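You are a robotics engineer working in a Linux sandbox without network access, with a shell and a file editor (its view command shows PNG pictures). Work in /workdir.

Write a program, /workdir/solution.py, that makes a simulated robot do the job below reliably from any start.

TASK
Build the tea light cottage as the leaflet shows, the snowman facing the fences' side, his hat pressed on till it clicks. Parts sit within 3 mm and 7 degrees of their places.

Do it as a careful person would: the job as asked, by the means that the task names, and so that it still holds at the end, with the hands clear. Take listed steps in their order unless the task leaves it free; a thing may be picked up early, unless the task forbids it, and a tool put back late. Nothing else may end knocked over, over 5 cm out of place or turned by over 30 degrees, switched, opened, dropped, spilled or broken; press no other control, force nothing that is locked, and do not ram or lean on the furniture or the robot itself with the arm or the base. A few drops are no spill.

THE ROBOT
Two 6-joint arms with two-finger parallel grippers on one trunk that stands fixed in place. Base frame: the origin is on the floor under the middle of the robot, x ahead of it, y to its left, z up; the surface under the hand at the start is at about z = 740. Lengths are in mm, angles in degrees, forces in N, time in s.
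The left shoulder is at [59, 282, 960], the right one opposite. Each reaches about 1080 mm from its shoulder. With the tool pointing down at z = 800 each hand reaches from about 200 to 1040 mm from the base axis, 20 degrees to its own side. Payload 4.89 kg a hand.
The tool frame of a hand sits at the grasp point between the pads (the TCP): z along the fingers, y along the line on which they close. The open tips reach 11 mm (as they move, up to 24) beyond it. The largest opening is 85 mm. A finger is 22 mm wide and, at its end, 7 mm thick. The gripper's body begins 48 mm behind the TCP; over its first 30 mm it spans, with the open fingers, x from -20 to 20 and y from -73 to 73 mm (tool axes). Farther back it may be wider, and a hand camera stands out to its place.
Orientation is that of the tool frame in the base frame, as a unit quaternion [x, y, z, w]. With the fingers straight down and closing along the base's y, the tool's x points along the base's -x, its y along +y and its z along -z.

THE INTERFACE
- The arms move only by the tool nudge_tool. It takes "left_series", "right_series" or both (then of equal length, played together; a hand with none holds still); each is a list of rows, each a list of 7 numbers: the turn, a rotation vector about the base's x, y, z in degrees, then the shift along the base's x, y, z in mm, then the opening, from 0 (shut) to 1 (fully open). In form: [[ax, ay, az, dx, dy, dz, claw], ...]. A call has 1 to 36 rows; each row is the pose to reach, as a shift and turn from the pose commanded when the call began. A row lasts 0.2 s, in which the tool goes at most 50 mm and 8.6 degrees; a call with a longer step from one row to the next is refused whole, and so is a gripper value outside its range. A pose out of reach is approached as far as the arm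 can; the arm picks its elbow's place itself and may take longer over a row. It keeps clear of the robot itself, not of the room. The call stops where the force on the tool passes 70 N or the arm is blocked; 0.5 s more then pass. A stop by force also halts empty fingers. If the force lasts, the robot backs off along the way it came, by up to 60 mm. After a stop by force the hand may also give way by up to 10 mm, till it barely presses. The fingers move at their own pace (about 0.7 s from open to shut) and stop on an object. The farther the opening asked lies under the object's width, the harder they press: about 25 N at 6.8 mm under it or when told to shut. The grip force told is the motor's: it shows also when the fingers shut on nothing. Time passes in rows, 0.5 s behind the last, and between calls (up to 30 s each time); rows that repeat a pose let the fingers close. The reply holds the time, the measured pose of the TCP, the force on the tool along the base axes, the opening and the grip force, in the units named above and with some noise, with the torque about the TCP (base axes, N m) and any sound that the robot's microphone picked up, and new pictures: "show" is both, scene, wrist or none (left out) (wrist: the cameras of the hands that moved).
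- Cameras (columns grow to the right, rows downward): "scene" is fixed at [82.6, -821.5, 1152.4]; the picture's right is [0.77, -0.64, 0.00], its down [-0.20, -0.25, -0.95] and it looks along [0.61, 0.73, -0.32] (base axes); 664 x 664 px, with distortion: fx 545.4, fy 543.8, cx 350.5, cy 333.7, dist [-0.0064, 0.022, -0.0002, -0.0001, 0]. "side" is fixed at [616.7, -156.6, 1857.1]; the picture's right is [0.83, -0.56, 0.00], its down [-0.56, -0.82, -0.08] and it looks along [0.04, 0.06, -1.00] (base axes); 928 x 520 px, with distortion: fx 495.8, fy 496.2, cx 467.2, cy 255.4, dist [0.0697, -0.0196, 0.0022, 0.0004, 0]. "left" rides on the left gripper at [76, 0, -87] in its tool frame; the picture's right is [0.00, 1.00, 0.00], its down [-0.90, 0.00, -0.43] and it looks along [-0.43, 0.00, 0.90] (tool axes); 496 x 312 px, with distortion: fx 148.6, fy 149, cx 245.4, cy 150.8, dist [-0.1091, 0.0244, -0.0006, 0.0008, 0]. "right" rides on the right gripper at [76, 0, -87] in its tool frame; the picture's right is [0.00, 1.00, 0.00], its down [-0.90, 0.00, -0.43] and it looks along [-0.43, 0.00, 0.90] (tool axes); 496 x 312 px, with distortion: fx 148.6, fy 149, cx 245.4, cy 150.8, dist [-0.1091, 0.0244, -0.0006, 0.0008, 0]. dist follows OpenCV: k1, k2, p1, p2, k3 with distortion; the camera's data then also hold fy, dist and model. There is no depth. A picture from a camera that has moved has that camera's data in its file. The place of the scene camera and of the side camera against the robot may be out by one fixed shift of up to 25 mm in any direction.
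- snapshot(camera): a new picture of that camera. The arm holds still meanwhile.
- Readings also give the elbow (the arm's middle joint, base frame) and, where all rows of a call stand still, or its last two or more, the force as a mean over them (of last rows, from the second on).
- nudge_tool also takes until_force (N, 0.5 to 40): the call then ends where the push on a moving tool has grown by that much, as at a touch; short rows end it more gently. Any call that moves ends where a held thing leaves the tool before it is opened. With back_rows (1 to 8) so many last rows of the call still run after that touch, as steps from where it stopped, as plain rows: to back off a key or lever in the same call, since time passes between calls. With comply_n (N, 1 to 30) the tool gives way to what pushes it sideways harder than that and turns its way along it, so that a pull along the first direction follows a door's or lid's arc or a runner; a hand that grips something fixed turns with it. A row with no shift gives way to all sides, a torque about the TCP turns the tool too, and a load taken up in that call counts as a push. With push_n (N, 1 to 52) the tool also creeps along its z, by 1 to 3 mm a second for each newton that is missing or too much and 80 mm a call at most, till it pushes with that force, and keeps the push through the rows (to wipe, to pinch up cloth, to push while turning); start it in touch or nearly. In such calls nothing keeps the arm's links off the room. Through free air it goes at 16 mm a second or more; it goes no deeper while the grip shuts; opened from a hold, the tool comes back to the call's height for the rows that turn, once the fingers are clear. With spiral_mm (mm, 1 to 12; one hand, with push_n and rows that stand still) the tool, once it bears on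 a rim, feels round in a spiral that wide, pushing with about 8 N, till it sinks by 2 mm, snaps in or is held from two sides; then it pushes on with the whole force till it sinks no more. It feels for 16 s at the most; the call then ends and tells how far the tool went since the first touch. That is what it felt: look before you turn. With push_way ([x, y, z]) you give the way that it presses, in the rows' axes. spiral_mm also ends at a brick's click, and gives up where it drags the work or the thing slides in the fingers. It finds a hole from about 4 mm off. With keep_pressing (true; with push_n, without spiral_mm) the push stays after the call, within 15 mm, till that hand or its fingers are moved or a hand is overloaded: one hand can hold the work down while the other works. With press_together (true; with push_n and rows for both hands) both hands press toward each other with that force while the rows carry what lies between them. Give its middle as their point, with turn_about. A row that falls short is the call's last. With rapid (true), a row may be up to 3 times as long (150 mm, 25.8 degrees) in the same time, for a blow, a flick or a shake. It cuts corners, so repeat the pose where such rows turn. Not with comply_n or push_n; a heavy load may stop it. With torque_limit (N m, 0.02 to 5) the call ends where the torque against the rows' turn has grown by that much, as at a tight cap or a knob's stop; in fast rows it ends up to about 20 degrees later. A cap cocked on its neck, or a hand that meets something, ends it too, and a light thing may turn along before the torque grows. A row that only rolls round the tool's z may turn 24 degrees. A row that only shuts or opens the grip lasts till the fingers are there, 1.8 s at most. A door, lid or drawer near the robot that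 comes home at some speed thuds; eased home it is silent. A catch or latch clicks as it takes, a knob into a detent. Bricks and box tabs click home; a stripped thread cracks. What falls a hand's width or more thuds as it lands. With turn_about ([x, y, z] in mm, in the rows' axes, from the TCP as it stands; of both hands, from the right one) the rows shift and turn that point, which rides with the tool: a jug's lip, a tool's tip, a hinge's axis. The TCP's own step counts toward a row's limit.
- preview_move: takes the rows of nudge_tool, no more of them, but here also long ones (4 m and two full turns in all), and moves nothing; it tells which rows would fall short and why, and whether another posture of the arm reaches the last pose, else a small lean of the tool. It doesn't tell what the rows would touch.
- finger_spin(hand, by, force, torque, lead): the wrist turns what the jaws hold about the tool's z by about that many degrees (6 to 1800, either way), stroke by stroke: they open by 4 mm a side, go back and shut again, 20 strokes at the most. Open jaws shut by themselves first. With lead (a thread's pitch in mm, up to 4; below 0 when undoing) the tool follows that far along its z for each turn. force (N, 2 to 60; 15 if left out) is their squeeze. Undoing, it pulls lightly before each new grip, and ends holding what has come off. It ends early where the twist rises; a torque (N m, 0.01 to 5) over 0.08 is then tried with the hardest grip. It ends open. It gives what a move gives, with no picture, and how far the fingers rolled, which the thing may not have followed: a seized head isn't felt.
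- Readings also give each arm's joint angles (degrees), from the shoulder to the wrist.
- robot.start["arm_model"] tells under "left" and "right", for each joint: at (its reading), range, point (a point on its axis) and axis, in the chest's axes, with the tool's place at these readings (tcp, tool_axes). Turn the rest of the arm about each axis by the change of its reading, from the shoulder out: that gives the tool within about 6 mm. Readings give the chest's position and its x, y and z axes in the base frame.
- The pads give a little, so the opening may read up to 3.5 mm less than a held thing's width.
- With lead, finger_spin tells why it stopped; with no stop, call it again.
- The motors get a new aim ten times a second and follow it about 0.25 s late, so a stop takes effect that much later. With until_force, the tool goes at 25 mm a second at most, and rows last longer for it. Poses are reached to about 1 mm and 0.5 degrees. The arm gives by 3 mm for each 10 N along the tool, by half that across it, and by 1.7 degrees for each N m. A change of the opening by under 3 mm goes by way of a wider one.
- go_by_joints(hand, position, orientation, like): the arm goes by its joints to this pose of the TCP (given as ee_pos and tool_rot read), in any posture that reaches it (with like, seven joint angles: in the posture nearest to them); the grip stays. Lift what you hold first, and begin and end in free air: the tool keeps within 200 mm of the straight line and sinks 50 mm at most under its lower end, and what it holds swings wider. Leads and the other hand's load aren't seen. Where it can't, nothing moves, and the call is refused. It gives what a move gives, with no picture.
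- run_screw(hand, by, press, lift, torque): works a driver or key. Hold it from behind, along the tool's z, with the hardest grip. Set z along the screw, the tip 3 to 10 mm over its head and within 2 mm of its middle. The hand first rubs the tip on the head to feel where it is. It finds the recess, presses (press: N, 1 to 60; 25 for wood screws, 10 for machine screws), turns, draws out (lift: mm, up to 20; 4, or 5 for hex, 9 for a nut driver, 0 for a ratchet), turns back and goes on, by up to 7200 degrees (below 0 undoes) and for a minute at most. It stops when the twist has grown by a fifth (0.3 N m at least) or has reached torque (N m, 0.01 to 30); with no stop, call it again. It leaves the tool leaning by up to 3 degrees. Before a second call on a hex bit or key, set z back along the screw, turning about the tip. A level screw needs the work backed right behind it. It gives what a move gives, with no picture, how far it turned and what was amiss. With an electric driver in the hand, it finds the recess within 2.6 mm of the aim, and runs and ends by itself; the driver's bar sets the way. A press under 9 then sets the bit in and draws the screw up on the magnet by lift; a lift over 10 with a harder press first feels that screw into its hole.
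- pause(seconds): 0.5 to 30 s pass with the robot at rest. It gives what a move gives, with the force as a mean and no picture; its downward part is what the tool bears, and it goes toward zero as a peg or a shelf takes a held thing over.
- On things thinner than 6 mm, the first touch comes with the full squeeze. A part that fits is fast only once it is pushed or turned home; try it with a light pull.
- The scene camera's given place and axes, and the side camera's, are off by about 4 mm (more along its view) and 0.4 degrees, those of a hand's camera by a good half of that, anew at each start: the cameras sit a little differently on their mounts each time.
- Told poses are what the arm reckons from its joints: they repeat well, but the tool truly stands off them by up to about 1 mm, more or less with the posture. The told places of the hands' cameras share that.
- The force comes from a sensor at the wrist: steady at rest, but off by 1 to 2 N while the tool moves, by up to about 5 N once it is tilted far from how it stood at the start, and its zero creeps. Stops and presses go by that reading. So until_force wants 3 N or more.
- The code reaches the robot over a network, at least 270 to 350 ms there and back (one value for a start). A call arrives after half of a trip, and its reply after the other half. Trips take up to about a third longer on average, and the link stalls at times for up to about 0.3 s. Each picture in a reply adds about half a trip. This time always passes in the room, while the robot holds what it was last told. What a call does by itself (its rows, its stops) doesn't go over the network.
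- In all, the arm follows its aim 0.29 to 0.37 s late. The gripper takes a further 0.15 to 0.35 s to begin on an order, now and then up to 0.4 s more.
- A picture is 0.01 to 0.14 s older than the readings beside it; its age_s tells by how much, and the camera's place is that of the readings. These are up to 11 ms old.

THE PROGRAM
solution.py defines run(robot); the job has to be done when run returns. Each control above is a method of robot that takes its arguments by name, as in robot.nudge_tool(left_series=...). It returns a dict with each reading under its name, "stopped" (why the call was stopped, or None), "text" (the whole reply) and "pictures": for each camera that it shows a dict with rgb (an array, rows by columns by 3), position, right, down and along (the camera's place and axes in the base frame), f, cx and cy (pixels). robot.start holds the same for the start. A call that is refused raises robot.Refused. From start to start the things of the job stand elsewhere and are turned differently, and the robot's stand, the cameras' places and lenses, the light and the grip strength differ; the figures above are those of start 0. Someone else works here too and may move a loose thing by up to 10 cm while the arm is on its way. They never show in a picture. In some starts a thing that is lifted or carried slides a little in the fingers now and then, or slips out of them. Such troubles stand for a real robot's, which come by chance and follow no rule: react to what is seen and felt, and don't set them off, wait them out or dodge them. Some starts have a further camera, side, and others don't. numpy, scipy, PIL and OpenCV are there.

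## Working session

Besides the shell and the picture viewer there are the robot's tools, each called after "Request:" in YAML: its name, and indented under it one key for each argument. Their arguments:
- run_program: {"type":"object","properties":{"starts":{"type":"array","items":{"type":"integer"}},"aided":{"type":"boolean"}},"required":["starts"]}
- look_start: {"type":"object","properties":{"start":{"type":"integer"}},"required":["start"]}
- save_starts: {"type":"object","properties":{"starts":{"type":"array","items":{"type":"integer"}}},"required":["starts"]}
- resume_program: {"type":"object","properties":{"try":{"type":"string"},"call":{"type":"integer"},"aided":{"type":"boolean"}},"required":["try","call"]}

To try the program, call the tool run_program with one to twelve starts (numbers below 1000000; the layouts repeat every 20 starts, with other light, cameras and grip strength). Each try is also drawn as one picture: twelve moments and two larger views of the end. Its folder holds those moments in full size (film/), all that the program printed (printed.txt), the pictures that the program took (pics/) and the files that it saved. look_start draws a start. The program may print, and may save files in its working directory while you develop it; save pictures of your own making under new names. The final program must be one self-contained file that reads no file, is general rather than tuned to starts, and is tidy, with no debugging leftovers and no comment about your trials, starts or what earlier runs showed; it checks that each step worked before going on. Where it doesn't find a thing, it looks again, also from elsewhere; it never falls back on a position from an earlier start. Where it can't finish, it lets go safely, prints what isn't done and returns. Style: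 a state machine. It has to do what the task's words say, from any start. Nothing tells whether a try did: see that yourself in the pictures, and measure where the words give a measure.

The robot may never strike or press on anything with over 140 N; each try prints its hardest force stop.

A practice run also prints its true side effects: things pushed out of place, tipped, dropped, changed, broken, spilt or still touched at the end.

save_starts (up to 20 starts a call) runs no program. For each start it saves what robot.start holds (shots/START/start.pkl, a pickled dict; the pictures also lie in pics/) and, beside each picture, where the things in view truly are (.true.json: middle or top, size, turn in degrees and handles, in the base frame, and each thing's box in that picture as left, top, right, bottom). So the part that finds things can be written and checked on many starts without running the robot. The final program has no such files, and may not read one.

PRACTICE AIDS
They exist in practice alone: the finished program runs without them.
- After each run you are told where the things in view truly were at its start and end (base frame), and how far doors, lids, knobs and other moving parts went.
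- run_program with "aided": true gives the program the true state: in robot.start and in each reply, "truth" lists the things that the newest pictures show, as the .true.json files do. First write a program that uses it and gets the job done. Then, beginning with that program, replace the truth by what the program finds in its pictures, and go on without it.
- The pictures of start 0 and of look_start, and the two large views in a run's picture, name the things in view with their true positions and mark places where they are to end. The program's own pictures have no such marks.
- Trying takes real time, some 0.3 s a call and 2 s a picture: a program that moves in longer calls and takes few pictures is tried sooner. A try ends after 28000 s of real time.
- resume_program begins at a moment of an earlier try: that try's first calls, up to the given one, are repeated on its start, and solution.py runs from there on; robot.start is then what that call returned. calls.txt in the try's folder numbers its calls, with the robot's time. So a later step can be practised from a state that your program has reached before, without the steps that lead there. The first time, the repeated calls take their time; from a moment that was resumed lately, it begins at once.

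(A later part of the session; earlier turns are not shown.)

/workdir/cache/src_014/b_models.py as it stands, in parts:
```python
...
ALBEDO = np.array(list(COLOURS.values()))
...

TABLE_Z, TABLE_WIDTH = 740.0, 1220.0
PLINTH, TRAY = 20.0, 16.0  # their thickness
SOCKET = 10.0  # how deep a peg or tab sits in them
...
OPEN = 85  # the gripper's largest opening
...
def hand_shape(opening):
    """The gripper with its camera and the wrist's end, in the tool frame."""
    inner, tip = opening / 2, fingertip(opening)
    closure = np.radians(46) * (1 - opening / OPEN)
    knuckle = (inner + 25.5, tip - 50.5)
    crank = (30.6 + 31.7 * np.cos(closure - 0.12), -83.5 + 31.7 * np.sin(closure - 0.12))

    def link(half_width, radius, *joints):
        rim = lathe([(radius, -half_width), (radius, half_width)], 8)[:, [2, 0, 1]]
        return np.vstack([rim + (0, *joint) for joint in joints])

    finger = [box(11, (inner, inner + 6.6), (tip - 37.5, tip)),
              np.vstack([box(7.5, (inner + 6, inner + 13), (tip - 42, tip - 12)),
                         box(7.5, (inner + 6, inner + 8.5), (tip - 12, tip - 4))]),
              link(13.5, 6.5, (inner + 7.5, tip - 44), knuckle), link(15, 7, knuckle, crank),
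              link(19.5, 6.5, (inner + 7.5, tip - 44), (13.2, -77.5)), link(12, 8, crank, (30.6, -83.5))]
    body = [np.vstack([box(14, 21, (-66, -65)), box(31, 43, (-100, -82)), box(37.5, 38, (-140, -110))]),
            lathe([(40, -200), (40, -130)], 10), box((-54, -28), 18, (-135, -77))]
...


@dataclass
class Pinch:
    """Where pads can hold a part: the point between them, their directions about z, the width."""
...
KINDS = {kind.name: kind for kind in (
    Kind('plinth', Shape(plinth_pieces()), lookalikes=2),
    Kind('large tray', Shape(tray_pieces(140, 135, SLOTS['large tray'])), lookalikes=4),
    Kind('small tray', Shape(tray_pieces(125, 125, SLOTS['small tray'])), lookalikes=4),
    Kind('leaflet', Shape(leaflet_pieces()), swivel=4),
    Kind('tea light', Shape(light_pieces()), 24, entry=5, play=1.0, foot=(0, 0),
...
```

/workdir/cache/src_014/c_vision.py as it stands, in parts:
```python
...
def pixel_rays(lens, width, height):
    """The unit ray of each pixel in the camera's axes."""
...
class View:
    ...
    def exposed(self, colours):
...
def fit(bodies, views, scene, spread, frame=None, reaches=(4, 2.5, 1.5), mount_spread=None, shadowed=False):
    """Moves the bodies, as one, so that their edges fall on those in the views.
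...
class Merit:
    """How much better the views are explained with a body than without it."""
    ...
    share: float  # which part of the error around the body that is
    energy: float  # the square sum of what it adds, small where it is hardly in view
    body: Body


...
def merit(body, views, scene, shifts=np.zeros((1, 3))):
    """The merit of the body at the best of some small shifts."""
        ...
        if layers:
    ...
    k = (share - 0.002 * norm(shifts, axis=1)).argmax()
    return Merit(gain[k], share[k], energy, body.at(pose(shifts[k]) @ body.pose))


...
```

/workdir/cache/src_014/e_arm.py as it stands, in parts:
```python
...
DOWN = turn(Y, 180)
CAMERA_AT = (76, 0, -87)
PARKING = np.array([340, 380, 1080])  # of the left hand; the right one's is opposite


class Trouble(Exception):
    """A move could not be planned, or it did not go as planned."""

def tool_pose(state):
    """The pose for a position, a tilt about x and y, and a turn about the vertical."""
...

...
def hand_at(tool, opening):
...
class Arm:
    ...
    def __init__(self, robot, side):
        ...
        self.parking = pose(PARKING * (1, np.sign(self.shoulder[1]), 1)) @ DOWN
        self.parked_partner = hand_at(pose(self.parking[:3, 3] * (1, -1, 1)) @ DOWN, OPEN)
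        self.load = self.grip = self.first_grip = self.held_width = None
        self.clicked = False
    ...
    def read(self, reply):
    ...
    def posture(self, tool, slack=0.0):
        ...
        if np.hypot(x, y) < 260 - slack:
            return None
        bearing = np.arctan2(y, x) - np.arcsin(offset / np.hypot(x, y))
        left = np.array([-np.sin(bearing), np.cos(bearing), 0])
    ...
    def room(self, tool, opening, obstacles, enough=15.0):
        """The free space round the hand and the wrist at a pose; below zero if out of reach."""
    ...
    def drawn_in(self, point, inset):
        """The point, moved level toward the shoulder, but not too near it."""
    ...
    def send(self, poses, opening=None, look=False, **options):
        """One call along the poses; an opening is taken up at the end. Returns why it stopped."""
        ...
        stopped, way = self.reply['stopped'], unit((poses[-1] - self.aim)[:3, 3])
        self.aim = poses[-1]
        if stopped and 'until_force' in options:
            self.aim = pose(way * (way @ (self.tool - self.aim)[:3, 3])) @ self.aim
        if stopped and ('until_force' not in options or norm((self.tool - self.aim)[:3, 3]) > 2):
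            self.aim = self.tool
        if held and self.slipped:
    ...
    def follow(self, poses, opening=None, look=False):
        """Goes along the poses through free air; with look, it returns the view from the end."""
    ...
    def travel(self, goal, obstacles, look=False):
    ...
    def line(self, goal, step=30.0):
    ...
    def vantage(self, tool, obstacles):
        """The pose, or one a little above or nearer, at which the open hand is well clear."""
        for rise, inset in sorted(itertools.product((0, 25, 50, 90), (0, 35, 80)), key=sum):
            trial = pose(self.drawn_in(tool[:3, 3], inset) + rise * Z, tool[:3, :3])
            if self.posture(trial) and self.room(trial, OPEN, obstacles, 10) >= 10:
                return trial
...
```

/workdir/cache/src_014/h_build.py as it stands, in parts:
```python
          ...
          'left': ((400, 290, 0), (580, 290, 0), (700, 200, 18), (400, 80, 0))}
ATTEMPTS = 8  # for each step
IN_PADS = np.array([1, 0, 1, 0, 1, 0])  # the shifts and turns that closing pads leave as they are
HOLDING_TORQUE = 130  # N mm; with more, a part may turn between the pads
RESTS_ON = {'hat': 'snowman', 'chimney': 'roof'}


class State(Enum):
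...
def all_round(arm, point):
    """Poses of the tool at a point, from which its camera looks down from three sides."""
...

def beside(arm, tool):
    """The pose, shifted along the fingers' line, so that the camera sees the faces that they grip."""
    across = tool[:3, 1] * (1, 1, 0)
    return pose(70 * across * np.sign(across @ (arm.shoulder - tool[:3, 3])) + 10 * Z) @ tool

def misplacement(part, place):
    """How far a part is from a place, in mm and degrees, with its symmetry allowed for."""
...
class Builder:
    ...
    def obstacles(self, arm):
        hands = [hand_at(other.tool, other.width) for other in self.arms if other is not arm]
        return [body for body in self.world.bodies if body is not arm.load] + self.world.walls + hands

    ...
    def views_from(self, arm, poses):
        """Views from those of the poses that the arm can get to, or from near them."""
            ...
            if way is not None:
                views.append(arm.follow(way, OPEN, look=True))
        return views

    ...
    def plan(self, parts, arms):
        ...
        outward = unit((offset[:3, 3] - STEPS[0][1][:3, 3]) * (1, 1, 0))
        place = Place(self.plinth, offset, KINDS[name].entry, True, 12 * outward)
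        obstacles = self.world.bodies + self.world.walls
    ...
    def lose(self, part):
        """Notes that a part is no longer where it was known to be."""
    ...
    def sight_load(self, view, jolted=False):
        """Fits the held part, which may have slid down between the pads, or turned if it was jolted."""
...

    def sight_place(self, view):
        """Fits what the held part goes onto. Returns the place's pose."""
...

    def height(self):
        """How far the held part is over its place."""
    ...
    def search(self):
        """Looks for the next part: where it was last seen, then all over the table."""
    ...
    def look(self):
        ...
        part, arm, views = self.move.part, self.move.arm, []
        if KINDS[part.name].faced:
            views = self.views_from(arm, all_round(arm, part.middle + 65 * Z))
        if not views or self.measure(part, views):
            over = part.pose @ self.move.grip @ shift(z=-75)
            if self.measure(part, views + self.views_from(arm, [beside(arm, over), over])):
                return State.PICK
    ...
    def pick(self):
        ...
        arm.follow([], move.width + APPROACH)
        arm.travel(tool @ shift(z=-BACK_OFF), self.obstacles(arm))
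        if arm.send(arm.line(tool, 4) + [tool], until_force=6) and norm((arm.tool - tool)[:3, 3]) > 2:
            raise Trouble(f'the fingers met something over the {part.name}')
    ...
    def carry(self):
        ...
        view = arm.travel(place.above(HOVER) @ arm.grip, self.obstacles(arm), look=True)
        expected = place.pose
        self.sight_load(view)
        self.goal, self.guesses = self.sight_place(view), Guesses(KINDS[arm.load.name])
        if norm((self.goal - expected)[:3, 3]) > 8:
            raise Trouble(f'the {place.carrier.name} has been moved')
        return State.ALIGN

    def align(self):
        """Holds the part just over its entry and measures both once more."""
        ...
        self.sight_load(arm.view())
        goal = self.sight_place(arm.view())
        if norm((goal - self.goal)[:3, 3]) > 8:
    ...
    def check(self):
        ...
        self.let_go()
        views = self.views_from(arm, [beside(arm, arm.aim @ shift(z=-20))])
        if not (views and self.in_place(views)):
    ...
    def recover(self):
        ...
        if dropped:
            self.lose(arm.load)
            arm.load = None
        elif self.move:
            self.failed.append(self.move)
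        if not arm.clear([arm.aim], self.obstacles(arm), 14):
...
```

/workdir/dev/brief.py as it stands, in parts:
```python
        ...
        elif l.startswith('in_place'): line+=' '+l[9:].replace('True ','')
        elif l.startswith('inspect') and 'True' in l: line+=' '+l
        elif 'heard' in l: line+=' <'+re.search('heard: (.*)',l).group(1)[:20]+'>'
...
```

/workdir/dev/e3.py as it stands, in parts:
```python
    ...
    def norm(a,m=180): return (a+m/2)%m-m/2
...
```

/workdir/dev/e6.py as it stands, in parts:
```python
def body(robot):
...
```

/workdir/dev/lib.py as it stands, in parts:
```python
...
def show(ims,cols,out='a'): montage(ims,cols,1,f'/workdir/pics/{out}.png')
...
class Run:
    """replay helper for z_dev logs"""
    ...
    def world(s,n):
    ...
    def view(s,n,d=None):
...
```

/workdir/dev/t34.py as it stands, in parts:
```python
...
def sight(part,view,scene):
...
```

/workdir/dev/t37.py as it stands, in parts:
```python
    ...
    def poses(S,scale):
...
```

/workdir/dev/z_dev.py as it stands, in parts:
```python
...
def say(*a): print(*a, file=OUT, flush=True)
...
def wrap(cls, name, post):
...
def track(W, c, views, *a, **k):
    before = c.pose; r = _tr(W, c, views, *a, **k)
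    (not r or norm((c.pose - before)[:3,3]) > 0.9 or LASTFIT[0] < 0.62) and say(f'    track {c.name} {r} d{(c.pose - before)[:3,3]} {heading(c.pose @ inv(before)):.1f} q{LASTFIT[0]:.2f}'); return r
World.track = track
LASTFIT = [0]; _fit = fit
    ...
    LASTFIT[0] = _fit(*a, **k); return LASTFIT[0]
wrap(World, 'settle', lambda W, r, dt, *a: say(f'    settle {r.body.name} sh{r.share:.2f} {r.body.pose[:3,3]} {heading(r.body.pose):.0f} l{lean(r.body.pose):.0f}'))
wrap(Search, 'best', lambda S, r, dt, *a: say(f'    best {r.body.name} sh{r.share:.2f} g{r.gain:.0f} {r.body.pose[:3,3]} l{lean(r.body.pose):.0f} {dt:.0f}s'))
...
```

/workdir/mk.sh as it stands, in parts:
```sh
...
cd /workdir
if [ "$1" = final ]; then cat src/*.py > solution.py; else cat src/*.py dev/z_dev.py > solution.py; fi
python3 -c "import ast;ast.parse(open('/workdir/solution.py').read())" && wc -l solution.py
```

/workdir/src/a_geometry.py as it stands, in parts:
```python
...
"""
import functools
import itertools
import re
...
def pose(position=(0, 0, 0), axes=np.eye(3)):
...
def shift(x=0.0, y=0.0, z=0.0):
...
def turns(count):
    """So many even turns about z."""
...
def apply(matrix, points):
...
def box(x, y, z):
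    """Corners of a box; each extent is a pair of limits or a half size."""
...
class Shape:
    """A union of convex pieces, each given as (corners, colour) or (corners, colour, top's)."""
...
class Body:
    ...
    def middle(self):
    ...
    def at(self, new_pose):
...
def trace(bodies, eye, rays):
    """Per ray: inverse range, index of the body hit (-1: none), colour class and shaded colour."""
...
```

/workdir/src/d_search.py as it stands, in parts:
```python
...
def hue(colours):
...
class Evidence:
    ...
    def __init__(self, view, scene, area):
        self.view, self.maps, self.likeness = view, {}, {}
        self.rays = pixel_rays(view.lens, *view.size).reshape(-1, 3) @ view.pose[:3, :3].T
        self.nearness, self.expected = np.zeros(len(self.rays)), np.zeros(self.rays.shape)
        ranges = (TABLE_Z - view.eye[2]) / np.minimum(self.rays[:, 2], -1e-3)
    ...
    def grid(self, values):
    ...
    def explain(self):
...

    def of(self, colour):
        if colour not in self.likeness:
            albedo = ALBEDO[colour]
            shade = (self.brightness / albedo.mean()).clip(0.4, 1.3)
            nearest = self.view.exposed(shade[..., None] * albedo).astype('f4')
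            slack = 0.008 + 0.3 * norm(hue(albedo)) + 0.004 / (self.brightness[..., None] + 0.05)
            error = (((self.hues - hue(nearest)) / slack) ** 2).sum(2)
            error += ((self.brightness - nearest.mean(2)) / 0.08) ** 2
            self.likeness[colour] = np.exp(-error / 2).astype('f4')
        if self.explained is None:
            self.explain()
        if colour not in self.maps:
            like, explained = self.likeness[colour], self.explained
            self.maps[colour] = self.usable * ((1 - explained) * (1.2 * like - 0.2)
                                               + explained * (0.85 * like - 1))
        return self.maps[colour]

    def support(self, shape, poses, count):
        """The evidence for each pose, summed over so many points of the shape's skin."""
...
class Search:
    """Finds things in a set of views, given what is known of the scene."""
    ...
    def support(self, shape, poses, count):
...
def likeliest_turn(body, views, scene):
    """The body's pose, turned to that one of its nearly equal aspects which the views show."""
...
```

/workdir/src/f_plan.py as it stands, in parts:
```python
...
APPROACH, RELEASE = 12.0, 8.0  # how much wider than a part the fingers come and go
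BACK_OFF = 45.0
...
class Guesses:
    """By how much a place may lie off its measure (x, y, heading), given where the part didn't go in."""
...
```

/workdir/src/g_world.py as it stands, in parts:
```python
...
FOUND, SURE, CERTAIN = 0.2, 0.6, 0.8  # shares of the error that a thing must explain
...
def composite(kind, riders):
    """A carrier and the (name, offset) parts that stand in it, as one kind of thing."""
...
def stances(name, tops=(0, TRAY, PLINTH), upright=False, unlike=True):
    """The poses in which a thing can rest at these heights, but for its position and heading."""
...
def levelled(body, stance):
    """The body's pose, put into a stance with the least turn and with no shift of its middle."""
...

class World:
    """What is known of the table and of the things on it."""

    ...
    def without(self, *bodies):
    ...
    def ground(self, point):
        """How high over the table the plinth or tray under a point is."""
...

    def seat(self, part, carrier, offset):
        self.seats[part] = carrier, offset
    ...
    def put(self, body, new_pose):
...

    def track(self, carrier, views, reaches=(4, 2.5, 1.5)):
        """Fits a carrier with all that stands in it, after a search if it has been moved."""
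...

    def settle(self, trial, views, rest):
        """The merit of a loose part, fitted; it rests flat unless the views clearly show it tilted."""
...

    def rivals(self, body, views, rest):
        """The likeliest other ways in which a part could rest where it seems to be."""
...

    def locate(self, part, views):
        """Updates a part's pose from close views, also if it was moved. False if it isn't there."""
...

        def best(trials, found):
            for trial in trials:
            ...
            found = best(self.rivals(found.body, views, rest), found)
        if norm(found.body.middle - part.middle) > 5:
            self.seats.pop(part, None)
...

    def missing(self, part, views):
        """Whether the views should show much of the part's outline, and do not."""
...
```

View /workdir/pics/a.png

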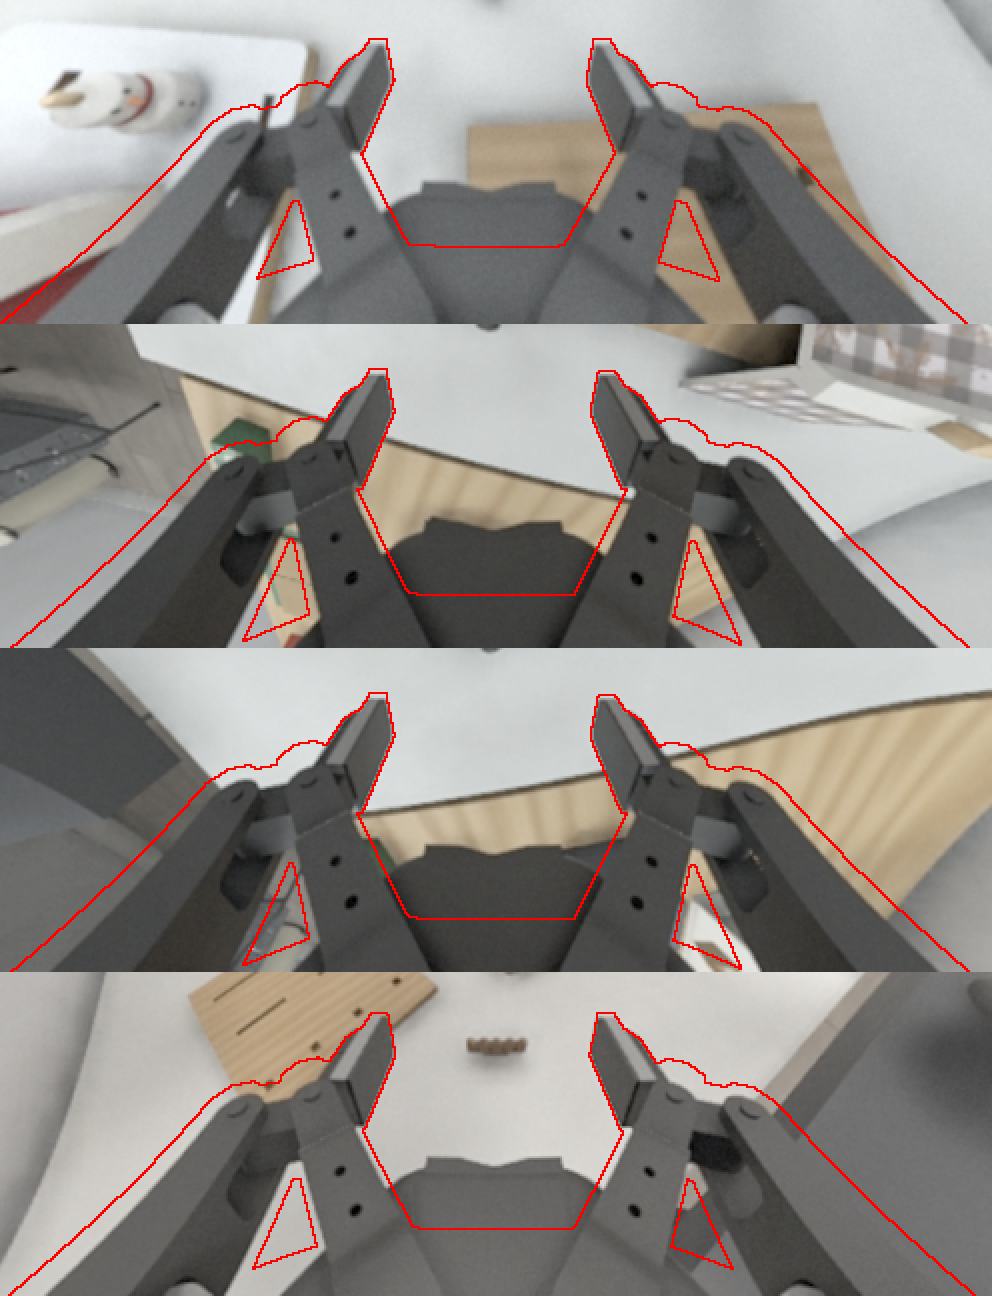

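```bash
cd /workdir && python3 - <<'E'
p='src/b_models.py'; s=open(p).read()
s=s.replace("box(14, 21, (-66, -65)), box(31, 43, (-100, -82))","box(19, 21, (-49, -48)), box(31, 43, (-100, -82))")
s=s.replace("TABLE_Z, TABLE_WIDTH = 740.0, 1220.0","TABLE_Z, TABLE_WIDTH = 740.0, 1235.0")
open(p,'w').write(s)
E
cd dev; export OMP_NUM_THREADS=1 OPENBLAS_NUM_THREADS=1; (python3 t58.py 014_start10 > /tmp/a.txt 2>&1 &  python3 t58.py 014_start12 014_start13 014_start15 > /tmp/b.txt 2>&1; wait); cat /tmp/a.txt /tmp/b.txt
python3 - <<'E'
from lib import *
ims=[]
for nm,n in (('014_start10',273),('014_start10',213),('014_start10',227),('014_start13',301)):
    R=Run(nm); v=R.view(n)
    rays=pixel_rays(v.lens,*v.size).reshape(-1,3)@v.pose[:3,:3].T
    m=(trace([v.hand],v.eye,rays)[0]>0).reshape(312,496)
    im=((v.rgb/255.)**.6*255).astype('uint8'); e=cv2.morphologyEx(m.astype('u1'),cv2.MORPH_GRADIENT,np.ones((2,2)))>0; im[e]=(255,0,0)
    ims.append(im[120:])
show(ims,2)
E
```

```text
014_start10 snowman (174, 175, 176) True 0.51/l90 0.54/l90 0.54/l90 0.51/l90 -0.05/l90 0.51/l90 -> [ 397.04 -222.31  754.83] l90 h-85  15s
014_start10 snowman (174, 175, 176, 178, 179) True 0.51/l90 0.51/l90 0.53/l90 0.51/l90 0.00/l90 0.50/l90 -> [ 396.83 -222.31  754.83] l90 h-85  24s
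014_start10 hat (203, 204) True 0.29/l0 -0.05/l0 0.63/l107 0.03/l107 -0.06/l0 -0.05/l0 -> [ 518.36 -493.06  751.21] l107 h127  4s
014_start10 hat (212, 213) True 0.33/l0 0.54/l0 0.79/l107 0.54/l0 0.54/l0 0.53/l180 -> [ 516.32 -493.55  751.12] l107 h125  3s
014_start10 hat (220, 221) True 0.55/l0 0.56/l0 0.79/l107 0.56/l0 0.56/l0 0.51/l180 -> [ 515.23 -494.28  751.04] l107 h126  4s
014_start10 hat (256, 257) True 0.41/l107 0.23/l6 0.74/l103 0.43/l107 0.21/l5 0.22/l5 -> [396.25 130.57 751.85] l103 h-75  3s
014_start10 hat (272, 273) True 0.23/l107 0.35/l32 0.77/l100 0.04/l0 0.04/l0 0.27/l180 -> [408.34 140.63 751.85] l100 h140  3s
014_start12 tea light (30, 31) True -8.18/l0 0.89/l0 -> [ 610.36 -364.77  773.3 ] l0 h45 (array([ 0.36, -0.77,  0.3 ]), 0) 2s
014_start12 tea light (33, 34) True 0.59/l135 0.88/l0 -> [ 609.77 -366.4   773.26] l0 h-98 (array([-0.23, -2.4 ,  0.26]), 0) 2s
014_start12 tea light (53, 54) True -0.90/l90 0.30/l135 0.51/l0 0.51/l0 0.34/l90 0.30/l135 -> [369.25 237.9  757.13] l0 h26 (array([ 1.25, -1.1 ,  0.13]), 0) 5s
014_start12 tea light (65, 66) True 0.19/l135 0.15/l135 0.31/l0 0.31/l0 0.27/l180 0.27/l180 -> [367.27 237.48 756.97] l0 h23 (array([-0.73, -1.52, -0.03]), 0) 3s
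014_start13 fence (323, 324) True 0.49/l180 -0.09/l90 0.76/l0 0.76/l0 0.49/l180 0.49/l180 -> [400.17 120.65 762.48] l0 h58 (array([ 0.17,  0.65, -0.52]), 0) 5s
014_start13 fence (331, 332) True 0.51/l180 0.50/l180 0.78/l0 0.78/l0 0.51/l180 0.52/l180 -> [400.36 120.22 762.46] l0 h58 (array([ 0.36,  0.22, -0.54]), 0) 4s
014_start13 fence (339, 340) True 0.49/l180 0.57/l85 0.78/l0 0.78/l0 0.49/l180 0.49/l180 -> [400.48 120.09 762.47] l0 h58 (array([ 0.48,  0.09, -0.53]), 0) 5s
014_start15 post (99, 100) True 0.45/l90 0.45/l90 0.45/l90 0.32/l90 -0.21/l0 -0.26/l0 -> [721.33  89.8  769.76] l90 h119 (array([ 0.33,  0.8 , -0.24]), 90) 8s
014_start15 post (115, 116) True 0.33/l90 0.33/l90 0.33/l90 0.13/l90 -0.18/l0 -0.16/l0 -> [ 419.34 -121.41  749.87] l90 h1 (array([ 0.34, -0.41, -0.13]), 90) 7s
```

View /workdir/pics/a.png

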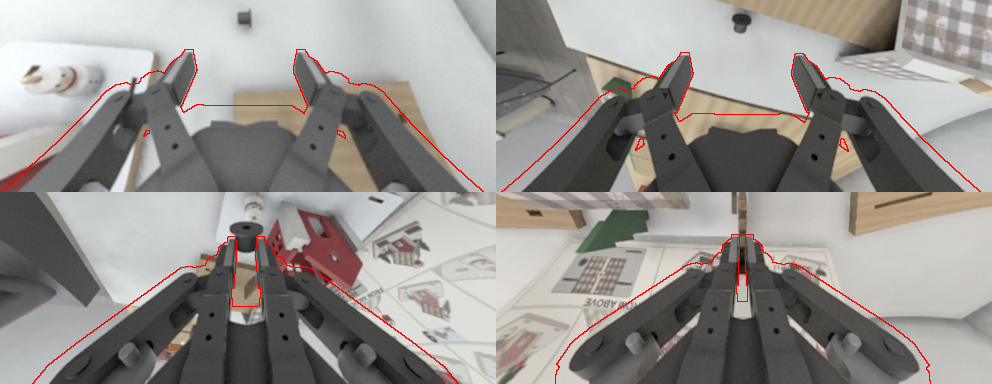

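```bash
cd /workdir && python3 - <<'E'
def edit(p,*pairs):
    s=open(p).read()
    for a,b in pairs:
        if isinstance(a,tuple): a=s[s.index(a[0]):s.index(a[1])]
        assert s.count(a)==1,(p,a,s.count(a))
        s=s.replace(a,b)
    open(p,'w').write(s)
edit('src/b_models.py',("box(19, 21, (-49, -48))","box(18, 21, (-52, -51))"))
edit('src/g_world.py',
 (("    def track(self","    def settle("),'''    def sight(self, carrier, views):
        """The carrier's pose, fitted with what stands firmly in it; None if it isn't about there."""
        group = [body for body in (carrier, *self.riders(carrier)) if body.name not in ('roof', 'chimney')]
        seen = [body.at(body.pose) for body in group]
        found = fit(seen, views, self.without(*group), (3, 3, 0.5, 0.15, 0.15, 2))
        return seen[0].pose if found > 0.4 else None

    def track(self, carrier, views):
        """Updates a carrier's pose, after a search if it has been moved. False if it isn't seen."""
        before, stance, seen = carrier.pose, stances(carrier.name), self.sight(carrier, views)
        if seen is None:
            riders = self.riders(carrier)
            kind = composite(KINDS[carrier.name], [(part.name, self.seats[part][1]) for part in riders])
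            found = Search(views, self.without(carrier, *riders), self.area).best(kind, stance, False)
            self.put(carrier, found.body.pose)
            seen = self.sight(carrier, views) if found.share > FOUND else None
        self.put(carrier, before if seen is None else levelled(carrier.at(seen), stance[0], 1.0))
        return seen is not None

'''),
 (('''        def best(trials, found):''','''        if norm(found.body.middle - part.middle) > 5:'''),
'''        found = self.identify(part, views, rest)
        if found.share < SURE:
            near = np.clip(part.middle[:2] + [[-140], [140]], *self.area)
            other = Search(views, rest, near).best(KINDS[part.name], stances(part.name), True).body
            far = norm(other.middle - found.body.middle) > 10
            found = better(found, (self.identify if far else self.settle)(other, views, rest))
'''),
 (("    def rivals(","    def locate("),'''    def identify(self, body, views, rest):
        """The merit of a loose part, fitted as it seems to lie and, in doubt, in other stances."""
        found, rivals = self.settle(body, views, rest), []
        if found.share < CERTAIN:
            for stance in stances(body.name, [self.ground(body.middle)]):
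                trials = [body.at(pose((body.middle - trial.middle) * (1, 1, 0)) @ trial.pose)
                          for trial in map(body.at, turns(12) @ stance)]
                rivals += best_merits([merit(trial, views[-3:], rest, grid(15, 1.5)) for trial in trials], 2)
        for rival in best_merits(rivals, 4):
            found = better(found, self.settle(rival.body, views, rest))
        return found

'''),
 ('''class World:
''','''def best_merits(merits, count):
    return sorted(merits, key=lambda found: -found.share)[:count]


def better(found, other):
    """The first merit, unless the other one is clearly higher."""
    return other if other.share > found.share + 0.03 else found


class World:
'''),
 ("levelled(carrier.at(seen), stance[0], 1.0)","seen"),
)
edit('src/e_arm.py',
 ('''        self.parked_partner = hand_at(pose(self.parking[:3, 3] * (1, -1, 1)) @ DOWN, OPEN)
''','''        self.parked_partner = keep_out(self.parking[:3, 3] * (1, -1, 1))
'''),
 ('''@dataclass
class Posture:''','''def keep_out(position):
    """The room that an arm at rest there wants for itself."""
    return Body('arm', ARM_ROOM, pose(position))


@dataclass
class Posture:'''),
 ('''PARKING = np.array([340, 380, 1080])  # of the left hand; the right one's is opposite
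''','''PARKING = np.array([340, 380, 1080])  # of the left hand; the right one's is opposite
ARM_ROOM = Shape([(box(115, 115, (-50, 400)), 'hand')])
'''),
 ('''        self.aim = poses[-1]
        if stopped and 'until_force' in options:''','''        self.aim = poses[-1]
        if 'out of reach' in self.reply['text'] and norm((self.tool - self.aim)[:3, 3]) > 3:
            self.aim = self.tool
            raise Trouble(f'the {self.side} arm falls short')
        if stopped and 'until_force' in options:'''),
 (('''        for rise, inset in sorted(itertools.product((0, 25, 50, 90), (0, 35, 80)), key=sum):''','''        return None
''' if False else '''            trial = pose(self.drawn_in(tool'''),'''        dodges = sorted(itertools.product((0, 25, 50, 90), (0, 35, 80)), key=sum)
        for margin, (rise, inset) in itertools.product((10, 4), dodges):
'''),
 ("self.room(trial, OPEN, obstacles, 10) >= 10","self.room(trial, OPEN, obstacles, margin) >= margin"),
)
edit('src/h_build.py',
 ("ATTEMPTS = 8 ","ATTEMPTS = 12 "),
 ('''RESTS_ON = {'hat': 'snowman', 'chimney': 'roof'}
''','''GUIDES = {'hat': ('snowman',), 'chimney': ('roof',),  # what leads a part in, if not the plinth alone
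          **dict.fromkeys(('window gable', 'door gable', 'side wall'), ('plinth', 'post'))}
'''),
 ('''def beside(arm, tool):''','''def beside(tool):'''),
 ("np.sign(across @ (arm.shoulder - tool[:3, 3]))","np.sign(across @ (300 * X - tool[:3, 3]))"),
 ("[beside(arm, over), over]","[beside(over), over]"),
 ("[beside(arm, arm.aim @ shift(z=-20))]","[beside(arm.aim @ shift(z=-20))]"),
 ("hands = [hand_at(other.tool, other.width) for other in self.arms if other is not arm]\n        return [body for body in self.world.bodies if body is not arm.load] + self.world.walls + hands",
  "others = [keep_out(other.tool[:3, 3]) for other in self.arms if other is not arm]\n        return self.world.without(arm.load) + self.world.walls + others"),
 ("12 * outward","16 * outward"),
 (("    def sight_place(","    def height("),'''    def sight_place(self, views, guess, doubt=1.0):
        """The pose of the move's place, from a guess and from what guides the part there."""
        place, carrier = self.move.place, self.move.place.carrier
        if carrier is self.world.table:
            return place.pose
        names = GUIDES.get(self.move.part.name, [carrier.name]) if place.final else [carrier.name]
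        guides = [body for body in (carrier, *self.world.riders(carrier)) if body.name in names]
        seen = [body.at(guess @ inv(place.pose) @ body.pose) for body in guides]
        fit(seen, views, self.world.without(*guides), np.multiply(doubt, (0.8, 0.8, 0.35, 0.1, 0.1, 0.3)),
            pose(guess[:3, 3] + SOCKET * Z), (1 + 2 * doubt, 2, 1.5))
        return seen[0].pose @ inv(guides[0].pose) @ place.pose

    def watch_carrier(self, view):
        """Makes sure that what the held part goes onto has not been moved; else finds it anew."""
        arm, carrier = self.arm, self.move.place.carrier
        if carrier is not self.world.table:
            seen = self.world.sight(carrier, [view])
            if seen is None or norm(apply(seen, carrier.shape.corners) - carrier.corners, axis=1).max() > 4:
                higher = [arm.follow(arm.line(shift(z=60) @ arm.aim), look=True) for _ in range(2)]
                self.world.track(carrier, higher)
                raise Trouble(f'the {carrier.name} is not where it was')

    def in_place(self, views):
        """Whether the views show the part that was let go in its place, turned the right way."""
        part, rest = self.move.part, self.world.without(self.move.part)
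        part.pose = self.goal
        place = self.sight_place(views, self.move.place.pose)
        seen = part.at(place)
        fit([seen], views, rest, (1, 1, 1.5, 1.5, 1.5, 3))
        seen.pose = likeliest_turn(seen, views, rest)
        distance, angle = misplacement(seen, place)
        return distance < 2.5 and angle < 6 and merit(seen, views, rest).share > FOUND

'''),
 (('''        if KINDS[part.name].faced:
            views = self.views_from(arm, all''','''            views = self.views_from(arm, all_round(arm, part.middle + 65'''),'''        if KINDS[part.name].faced or part not in self.world.seats:
'''),
 ('''        arm.travel(tool @ shift(z=-BACK_OFF), self.obstacles(arm))
''','''        view = arm.travel(tool @ shift(z=-BACK_OFF), self.obstacles(arm), look=part not in self.world.seats)
        if view and not self.failed and self.world.strayed(part, view):
            raise Trouble(f'the {part.name} has been moved')
'''),
 (('''        expected = place.pose
        self.sight_load(view)''','''    def align('''),'''        self.sight_load(view)
        self.watch_carrier(view)
        self.goal, self.guesses = self.sight_place([view], place.pose), Guesses(KINDS[arm.load.name])
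        return State.ALIGN

'''),
 (('''        goal = self.sight_place(arm.view())''','''    def seat('''),'''        self.watch_carrier(arm.view())
        self.goal = self.sight_place([arm.view()], self.goal, 0.4)
        return State.SEAT

'''),
 ('''            self.lose(arm.load)
            arm.load = None
''','''            self.lose(arm.load)
            arm.load = None
            arm.send([], RELEASE)
'''),
)
edit('src/g_world.py',('''    def missing(''','''    def strayed(self, part, view):
        """Whether a view shows a loose part away from its pose, or not at all."""
        found = merit(part, [view], self.bodies, grid(48, 1.5))
        return found.energy > 10 and (found.share < 0 or norm(found.body.middle - part.middle) > 4)

    def missing('''))
E
sed -n '/def vantage/,$p' src/e_arm.py; grep -n "reaches" src/g_world.py src/h_build.py | head -20
```

```text
    def vantage(self, tool, obstacles):
        """The pose, or one a little above or nearer, at which the open hand is well clear."""
        dodges = sorted(itertools.product((0, 25, 50, 90), (0, 35, 80)), key=sum)
        for margin, (rise, inset) in itertools.product((10, 4), dodges):
            trial = pose(self.drawn_in(tool[:3, 3], inset) + rise * Z, tool[:3, :3])
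            if self.posture(trial) and self.room(trial, OPEN, obstacles, margin) >= margin:
                return trial
        return None
src/g_world.py:131:        fit([free], views, rest, (4, 4, 4, 8, 8, 8), reaches=(5, 3, 2, 1.5))
src/g_world.py:135:        fit([flat], views, rest, (3, 3, 0.3, 0, 0, 6), reaches=(3, 2, 1.5))
src/g_world.py:158:            fit([standing], views, rest, (0.4, 0.4, 0.1, 0, 0, 1), reaches=(2, 1.5))
src/g_world.py:183:        return shown > 60 and fit([part.at(part.pose)], views, rest, np.ones(6), reaches=(2.5, 1.5)) < 0.3
src/h_build.py:122:                    reaches=(6, 4, 2.5, 1.5, 1.5), mount_spread=(3, 3, 8, 0.5, 0.5, 0.5))
```

```bash
cd /workdir && cat > dev/ed.py <<'E'
def edit(p,*pairs):
    p='/workdir/'+p; s=open(p).read()
    for a,b in pairs:
        if isinstance(a,tuple):
            i=s.index(a[0]); a=s[i:s.index(a[1],i)]
        assert s.count(a)==1,(p,a,s.count(a))
        s=s.replace(a,b)
    open(p,'w').write(s)
E
cd dev && python3 - <<'E'
from ed import edit
edit('src/g_world.py',
 ('''        seen = [body.at(body.pose) for body in group]
        found = fit(seen, views, self.without(*group), (3, 3, 0.5, 0.15, 0.15, 2))''',
  '''        righting = levelled(carrier, stances(carrier.name)[0]) @ inv(carrier.pose)
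        seen = [body.at(righting @ body.pose) for body in group]
        found = fit(seen, views, self.without(*group), (3, 3, 1, 0.15, 0.15, 2))'''),
 ("before, stance, seen = carrier.pose, stances(carrier.name), self.sight(carrier, views)","before, seen = carrier.pose, self.sight(carrier, views)"),
 ("found = Search(views, self.without(carrier, *riders), self.area).best(kind, stance, False)",
  "search = Search(views, self.without(carrier, *riders), self.area)\n            found = search.best(kind, stances(carrier.name), False)"),
 ("return found.energy > 10 and (found.share < 0 or norm(found.body.middle - part.middle) > 4)","return found.share < 0 or norm(found.body.middle - part.middle) > 4"),
)
edit('src/c_vision.py',
 ("    energy: float  # the square sum of what it adds, small where it is hardly in view\n",""),
 ("return Merit(gain[k], share[k], energy, body","return Merit(gain[k], share[k], body"))
edit('src/e_arm.py',
 ('''def tool_pose(state):''','''class OutOfReach(Trouble):
    """The arm fell short of a pose."""


def tool_pose(state):'''),
 ("raise Trouble(f'the {self.side} arm falls short')","raise OutOfReach(f'the {self.side} arm falls short')"))
edit('src/h_build.py',
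 ('''                views.append(arm.follow(way, OPEN, look=True))
''','''                with contextlib.suppress(OutOfReach):
                    views.append(arm.follow(way, OPEN, look=True))
'''))
edit('src/a_geometry.py',("import functools\n","import contextlib\nimport functools\n"))
edit('src/d_search.py',
 ("self.view, self.maps, self.likeness = view, {}, {}","self.view, self.maps = view, {}"),
 (("    def of(self, colour):","    def support("),'''    def of(self, colour):
        if self.explained is None:
            self.explain()
        if colour not in self.maps:
            albedo = ALBEDO[colour]
            shade = (self.brightness / albedo.mean()).clip(0.4, 1.3)
            nearest = self.view.exposed(shade[..., None] * albedo).astype('f4')
            slack = 0.008 + 0.3 * norm(hue(albedo)) + 0.004 / (self.brightness[..., None] + 0.05)
            error = (((self.hues - hue(nearest)) / slack) ** 2).sum(2)
            error += ((self.brightness - nearest.mean(2)) / 0.08) ** 2
            like, explained = np.exp(-error / 2).astype('f4'), self.explained
            self.maps[colour] = self.usable * ((1 - explained) * (1.2 * like - 0.2)
                                               + explained * (0.85 * like - 1))
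        return self.maps[colour]

'''),
 ("        self.nearness, self.expected = np.zeros(len(self.rays)), np.zeros(self.rays.shape)","        self.nearness, self.expected = np.zeros(len(self.rays)), np.zeros(self.rays.shape, 'f4')"))
edit('dev/z_dev.py',
 ("(not r or norm((c.pose - before)[:3,3]) > 0.9 or LASTFIT[0] < 0.62)","(not r or norm((c.pose - before)[:3,3]) > 1.5 or LASTFIT[0] < 0.62)"),
 ("wrap(World, 'settle', lambda","wrap(World, 'strayed', lambda W, r, dt, *a: say(f'    strayed {r} sh{LASTMERIT[0]:.2f}'))\nwrap(Builder, 'sight_place', lambda B, r, dt, *a: say(f'    place d{(inv(B.move.place.pose) @ r)[:3,3]} q{LASTFIT[0]:.2f}'))\nwrap(World, 'settle', lambda"))
edit('dev/y_resume.py',("12 * outward","16 * outward"))
edit('dev/brief.py',("        elif l.startswith('inspect')","        elif l.startswith('strayed'): line+=' '+l.replace('strayed False sh','st')\n        elif l.startswith('inspect')"))
E
cd .. && ./mk.sh && cd dev && export OMP_NUM_THREADS=1 OPENBLAS_NUM_THREADS=1; (/usr/bin/time -f %MkB python3 t50.py 014_start10 014_start9 007_start19 007_start14 > /tmp/a.txt 2>&1 &  python3 t50.py 014_start12 007_start3 007_start17 014_start15 > /tmp/b.txt 2>&1; wait); cat /tmp/a.txt /tmp/b.txt
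```

```text
2071 solution.py
bash: line 246: /usr/bin/time: No such file or directory
014_start12 [ 275.   -605.   1006.78  630.  ] plinth 0.48|roof 0.77|leaflet 0.29 [815  82 740]|CAL0.81|CAL0.83|roof 0.78|leaflet 0.36 [812  82 740]|chimney 0.80|hat 0.91|tea lig 0.89|snowman 0.53 [ 370 -212  740] []
007_start3 [ 335.   -505.   1118.52  730.  ] plinth 0.74|roof 0.76|leaflet 0.26 [920 115 740]|CAL0.84|CAL0.85|roof 0.78|leaflet 0.36 [924 117 740]|chimney 0.84|hat 0.73|tea lig 0.84|snowman 0.45 [ 771 -424  740] []
007_start17 [ 275.   -605.    950.75  630.  ] plinth 0.81|roof 0.58|leaflet 0.25 [754 121 740]|CAL0.86|CAL0.82|roof 0.58|leaflet 0.26 [756 120 740]|chimney 0.87|hat 0.89|tea lig 0.62|snowman 0.51 [448  50 740] []
014_start15 [ 275.   -665.    973.16  570.  ] plinth 0.69|roof 0.72|leaflet 0.19 [775 -83 740]|CAL0.84|CAL0.86|roof 0.72|leaflet 0.26 [778 -83 740]|chimney 0.90|hat 0.86|tea lig 0.72|snowman 0.53 [448  57 740] []
```

```bash
cd /workdir && rm -rf cache/src_015 && cp -r src cache/src_015
```

```text
(no output)
```

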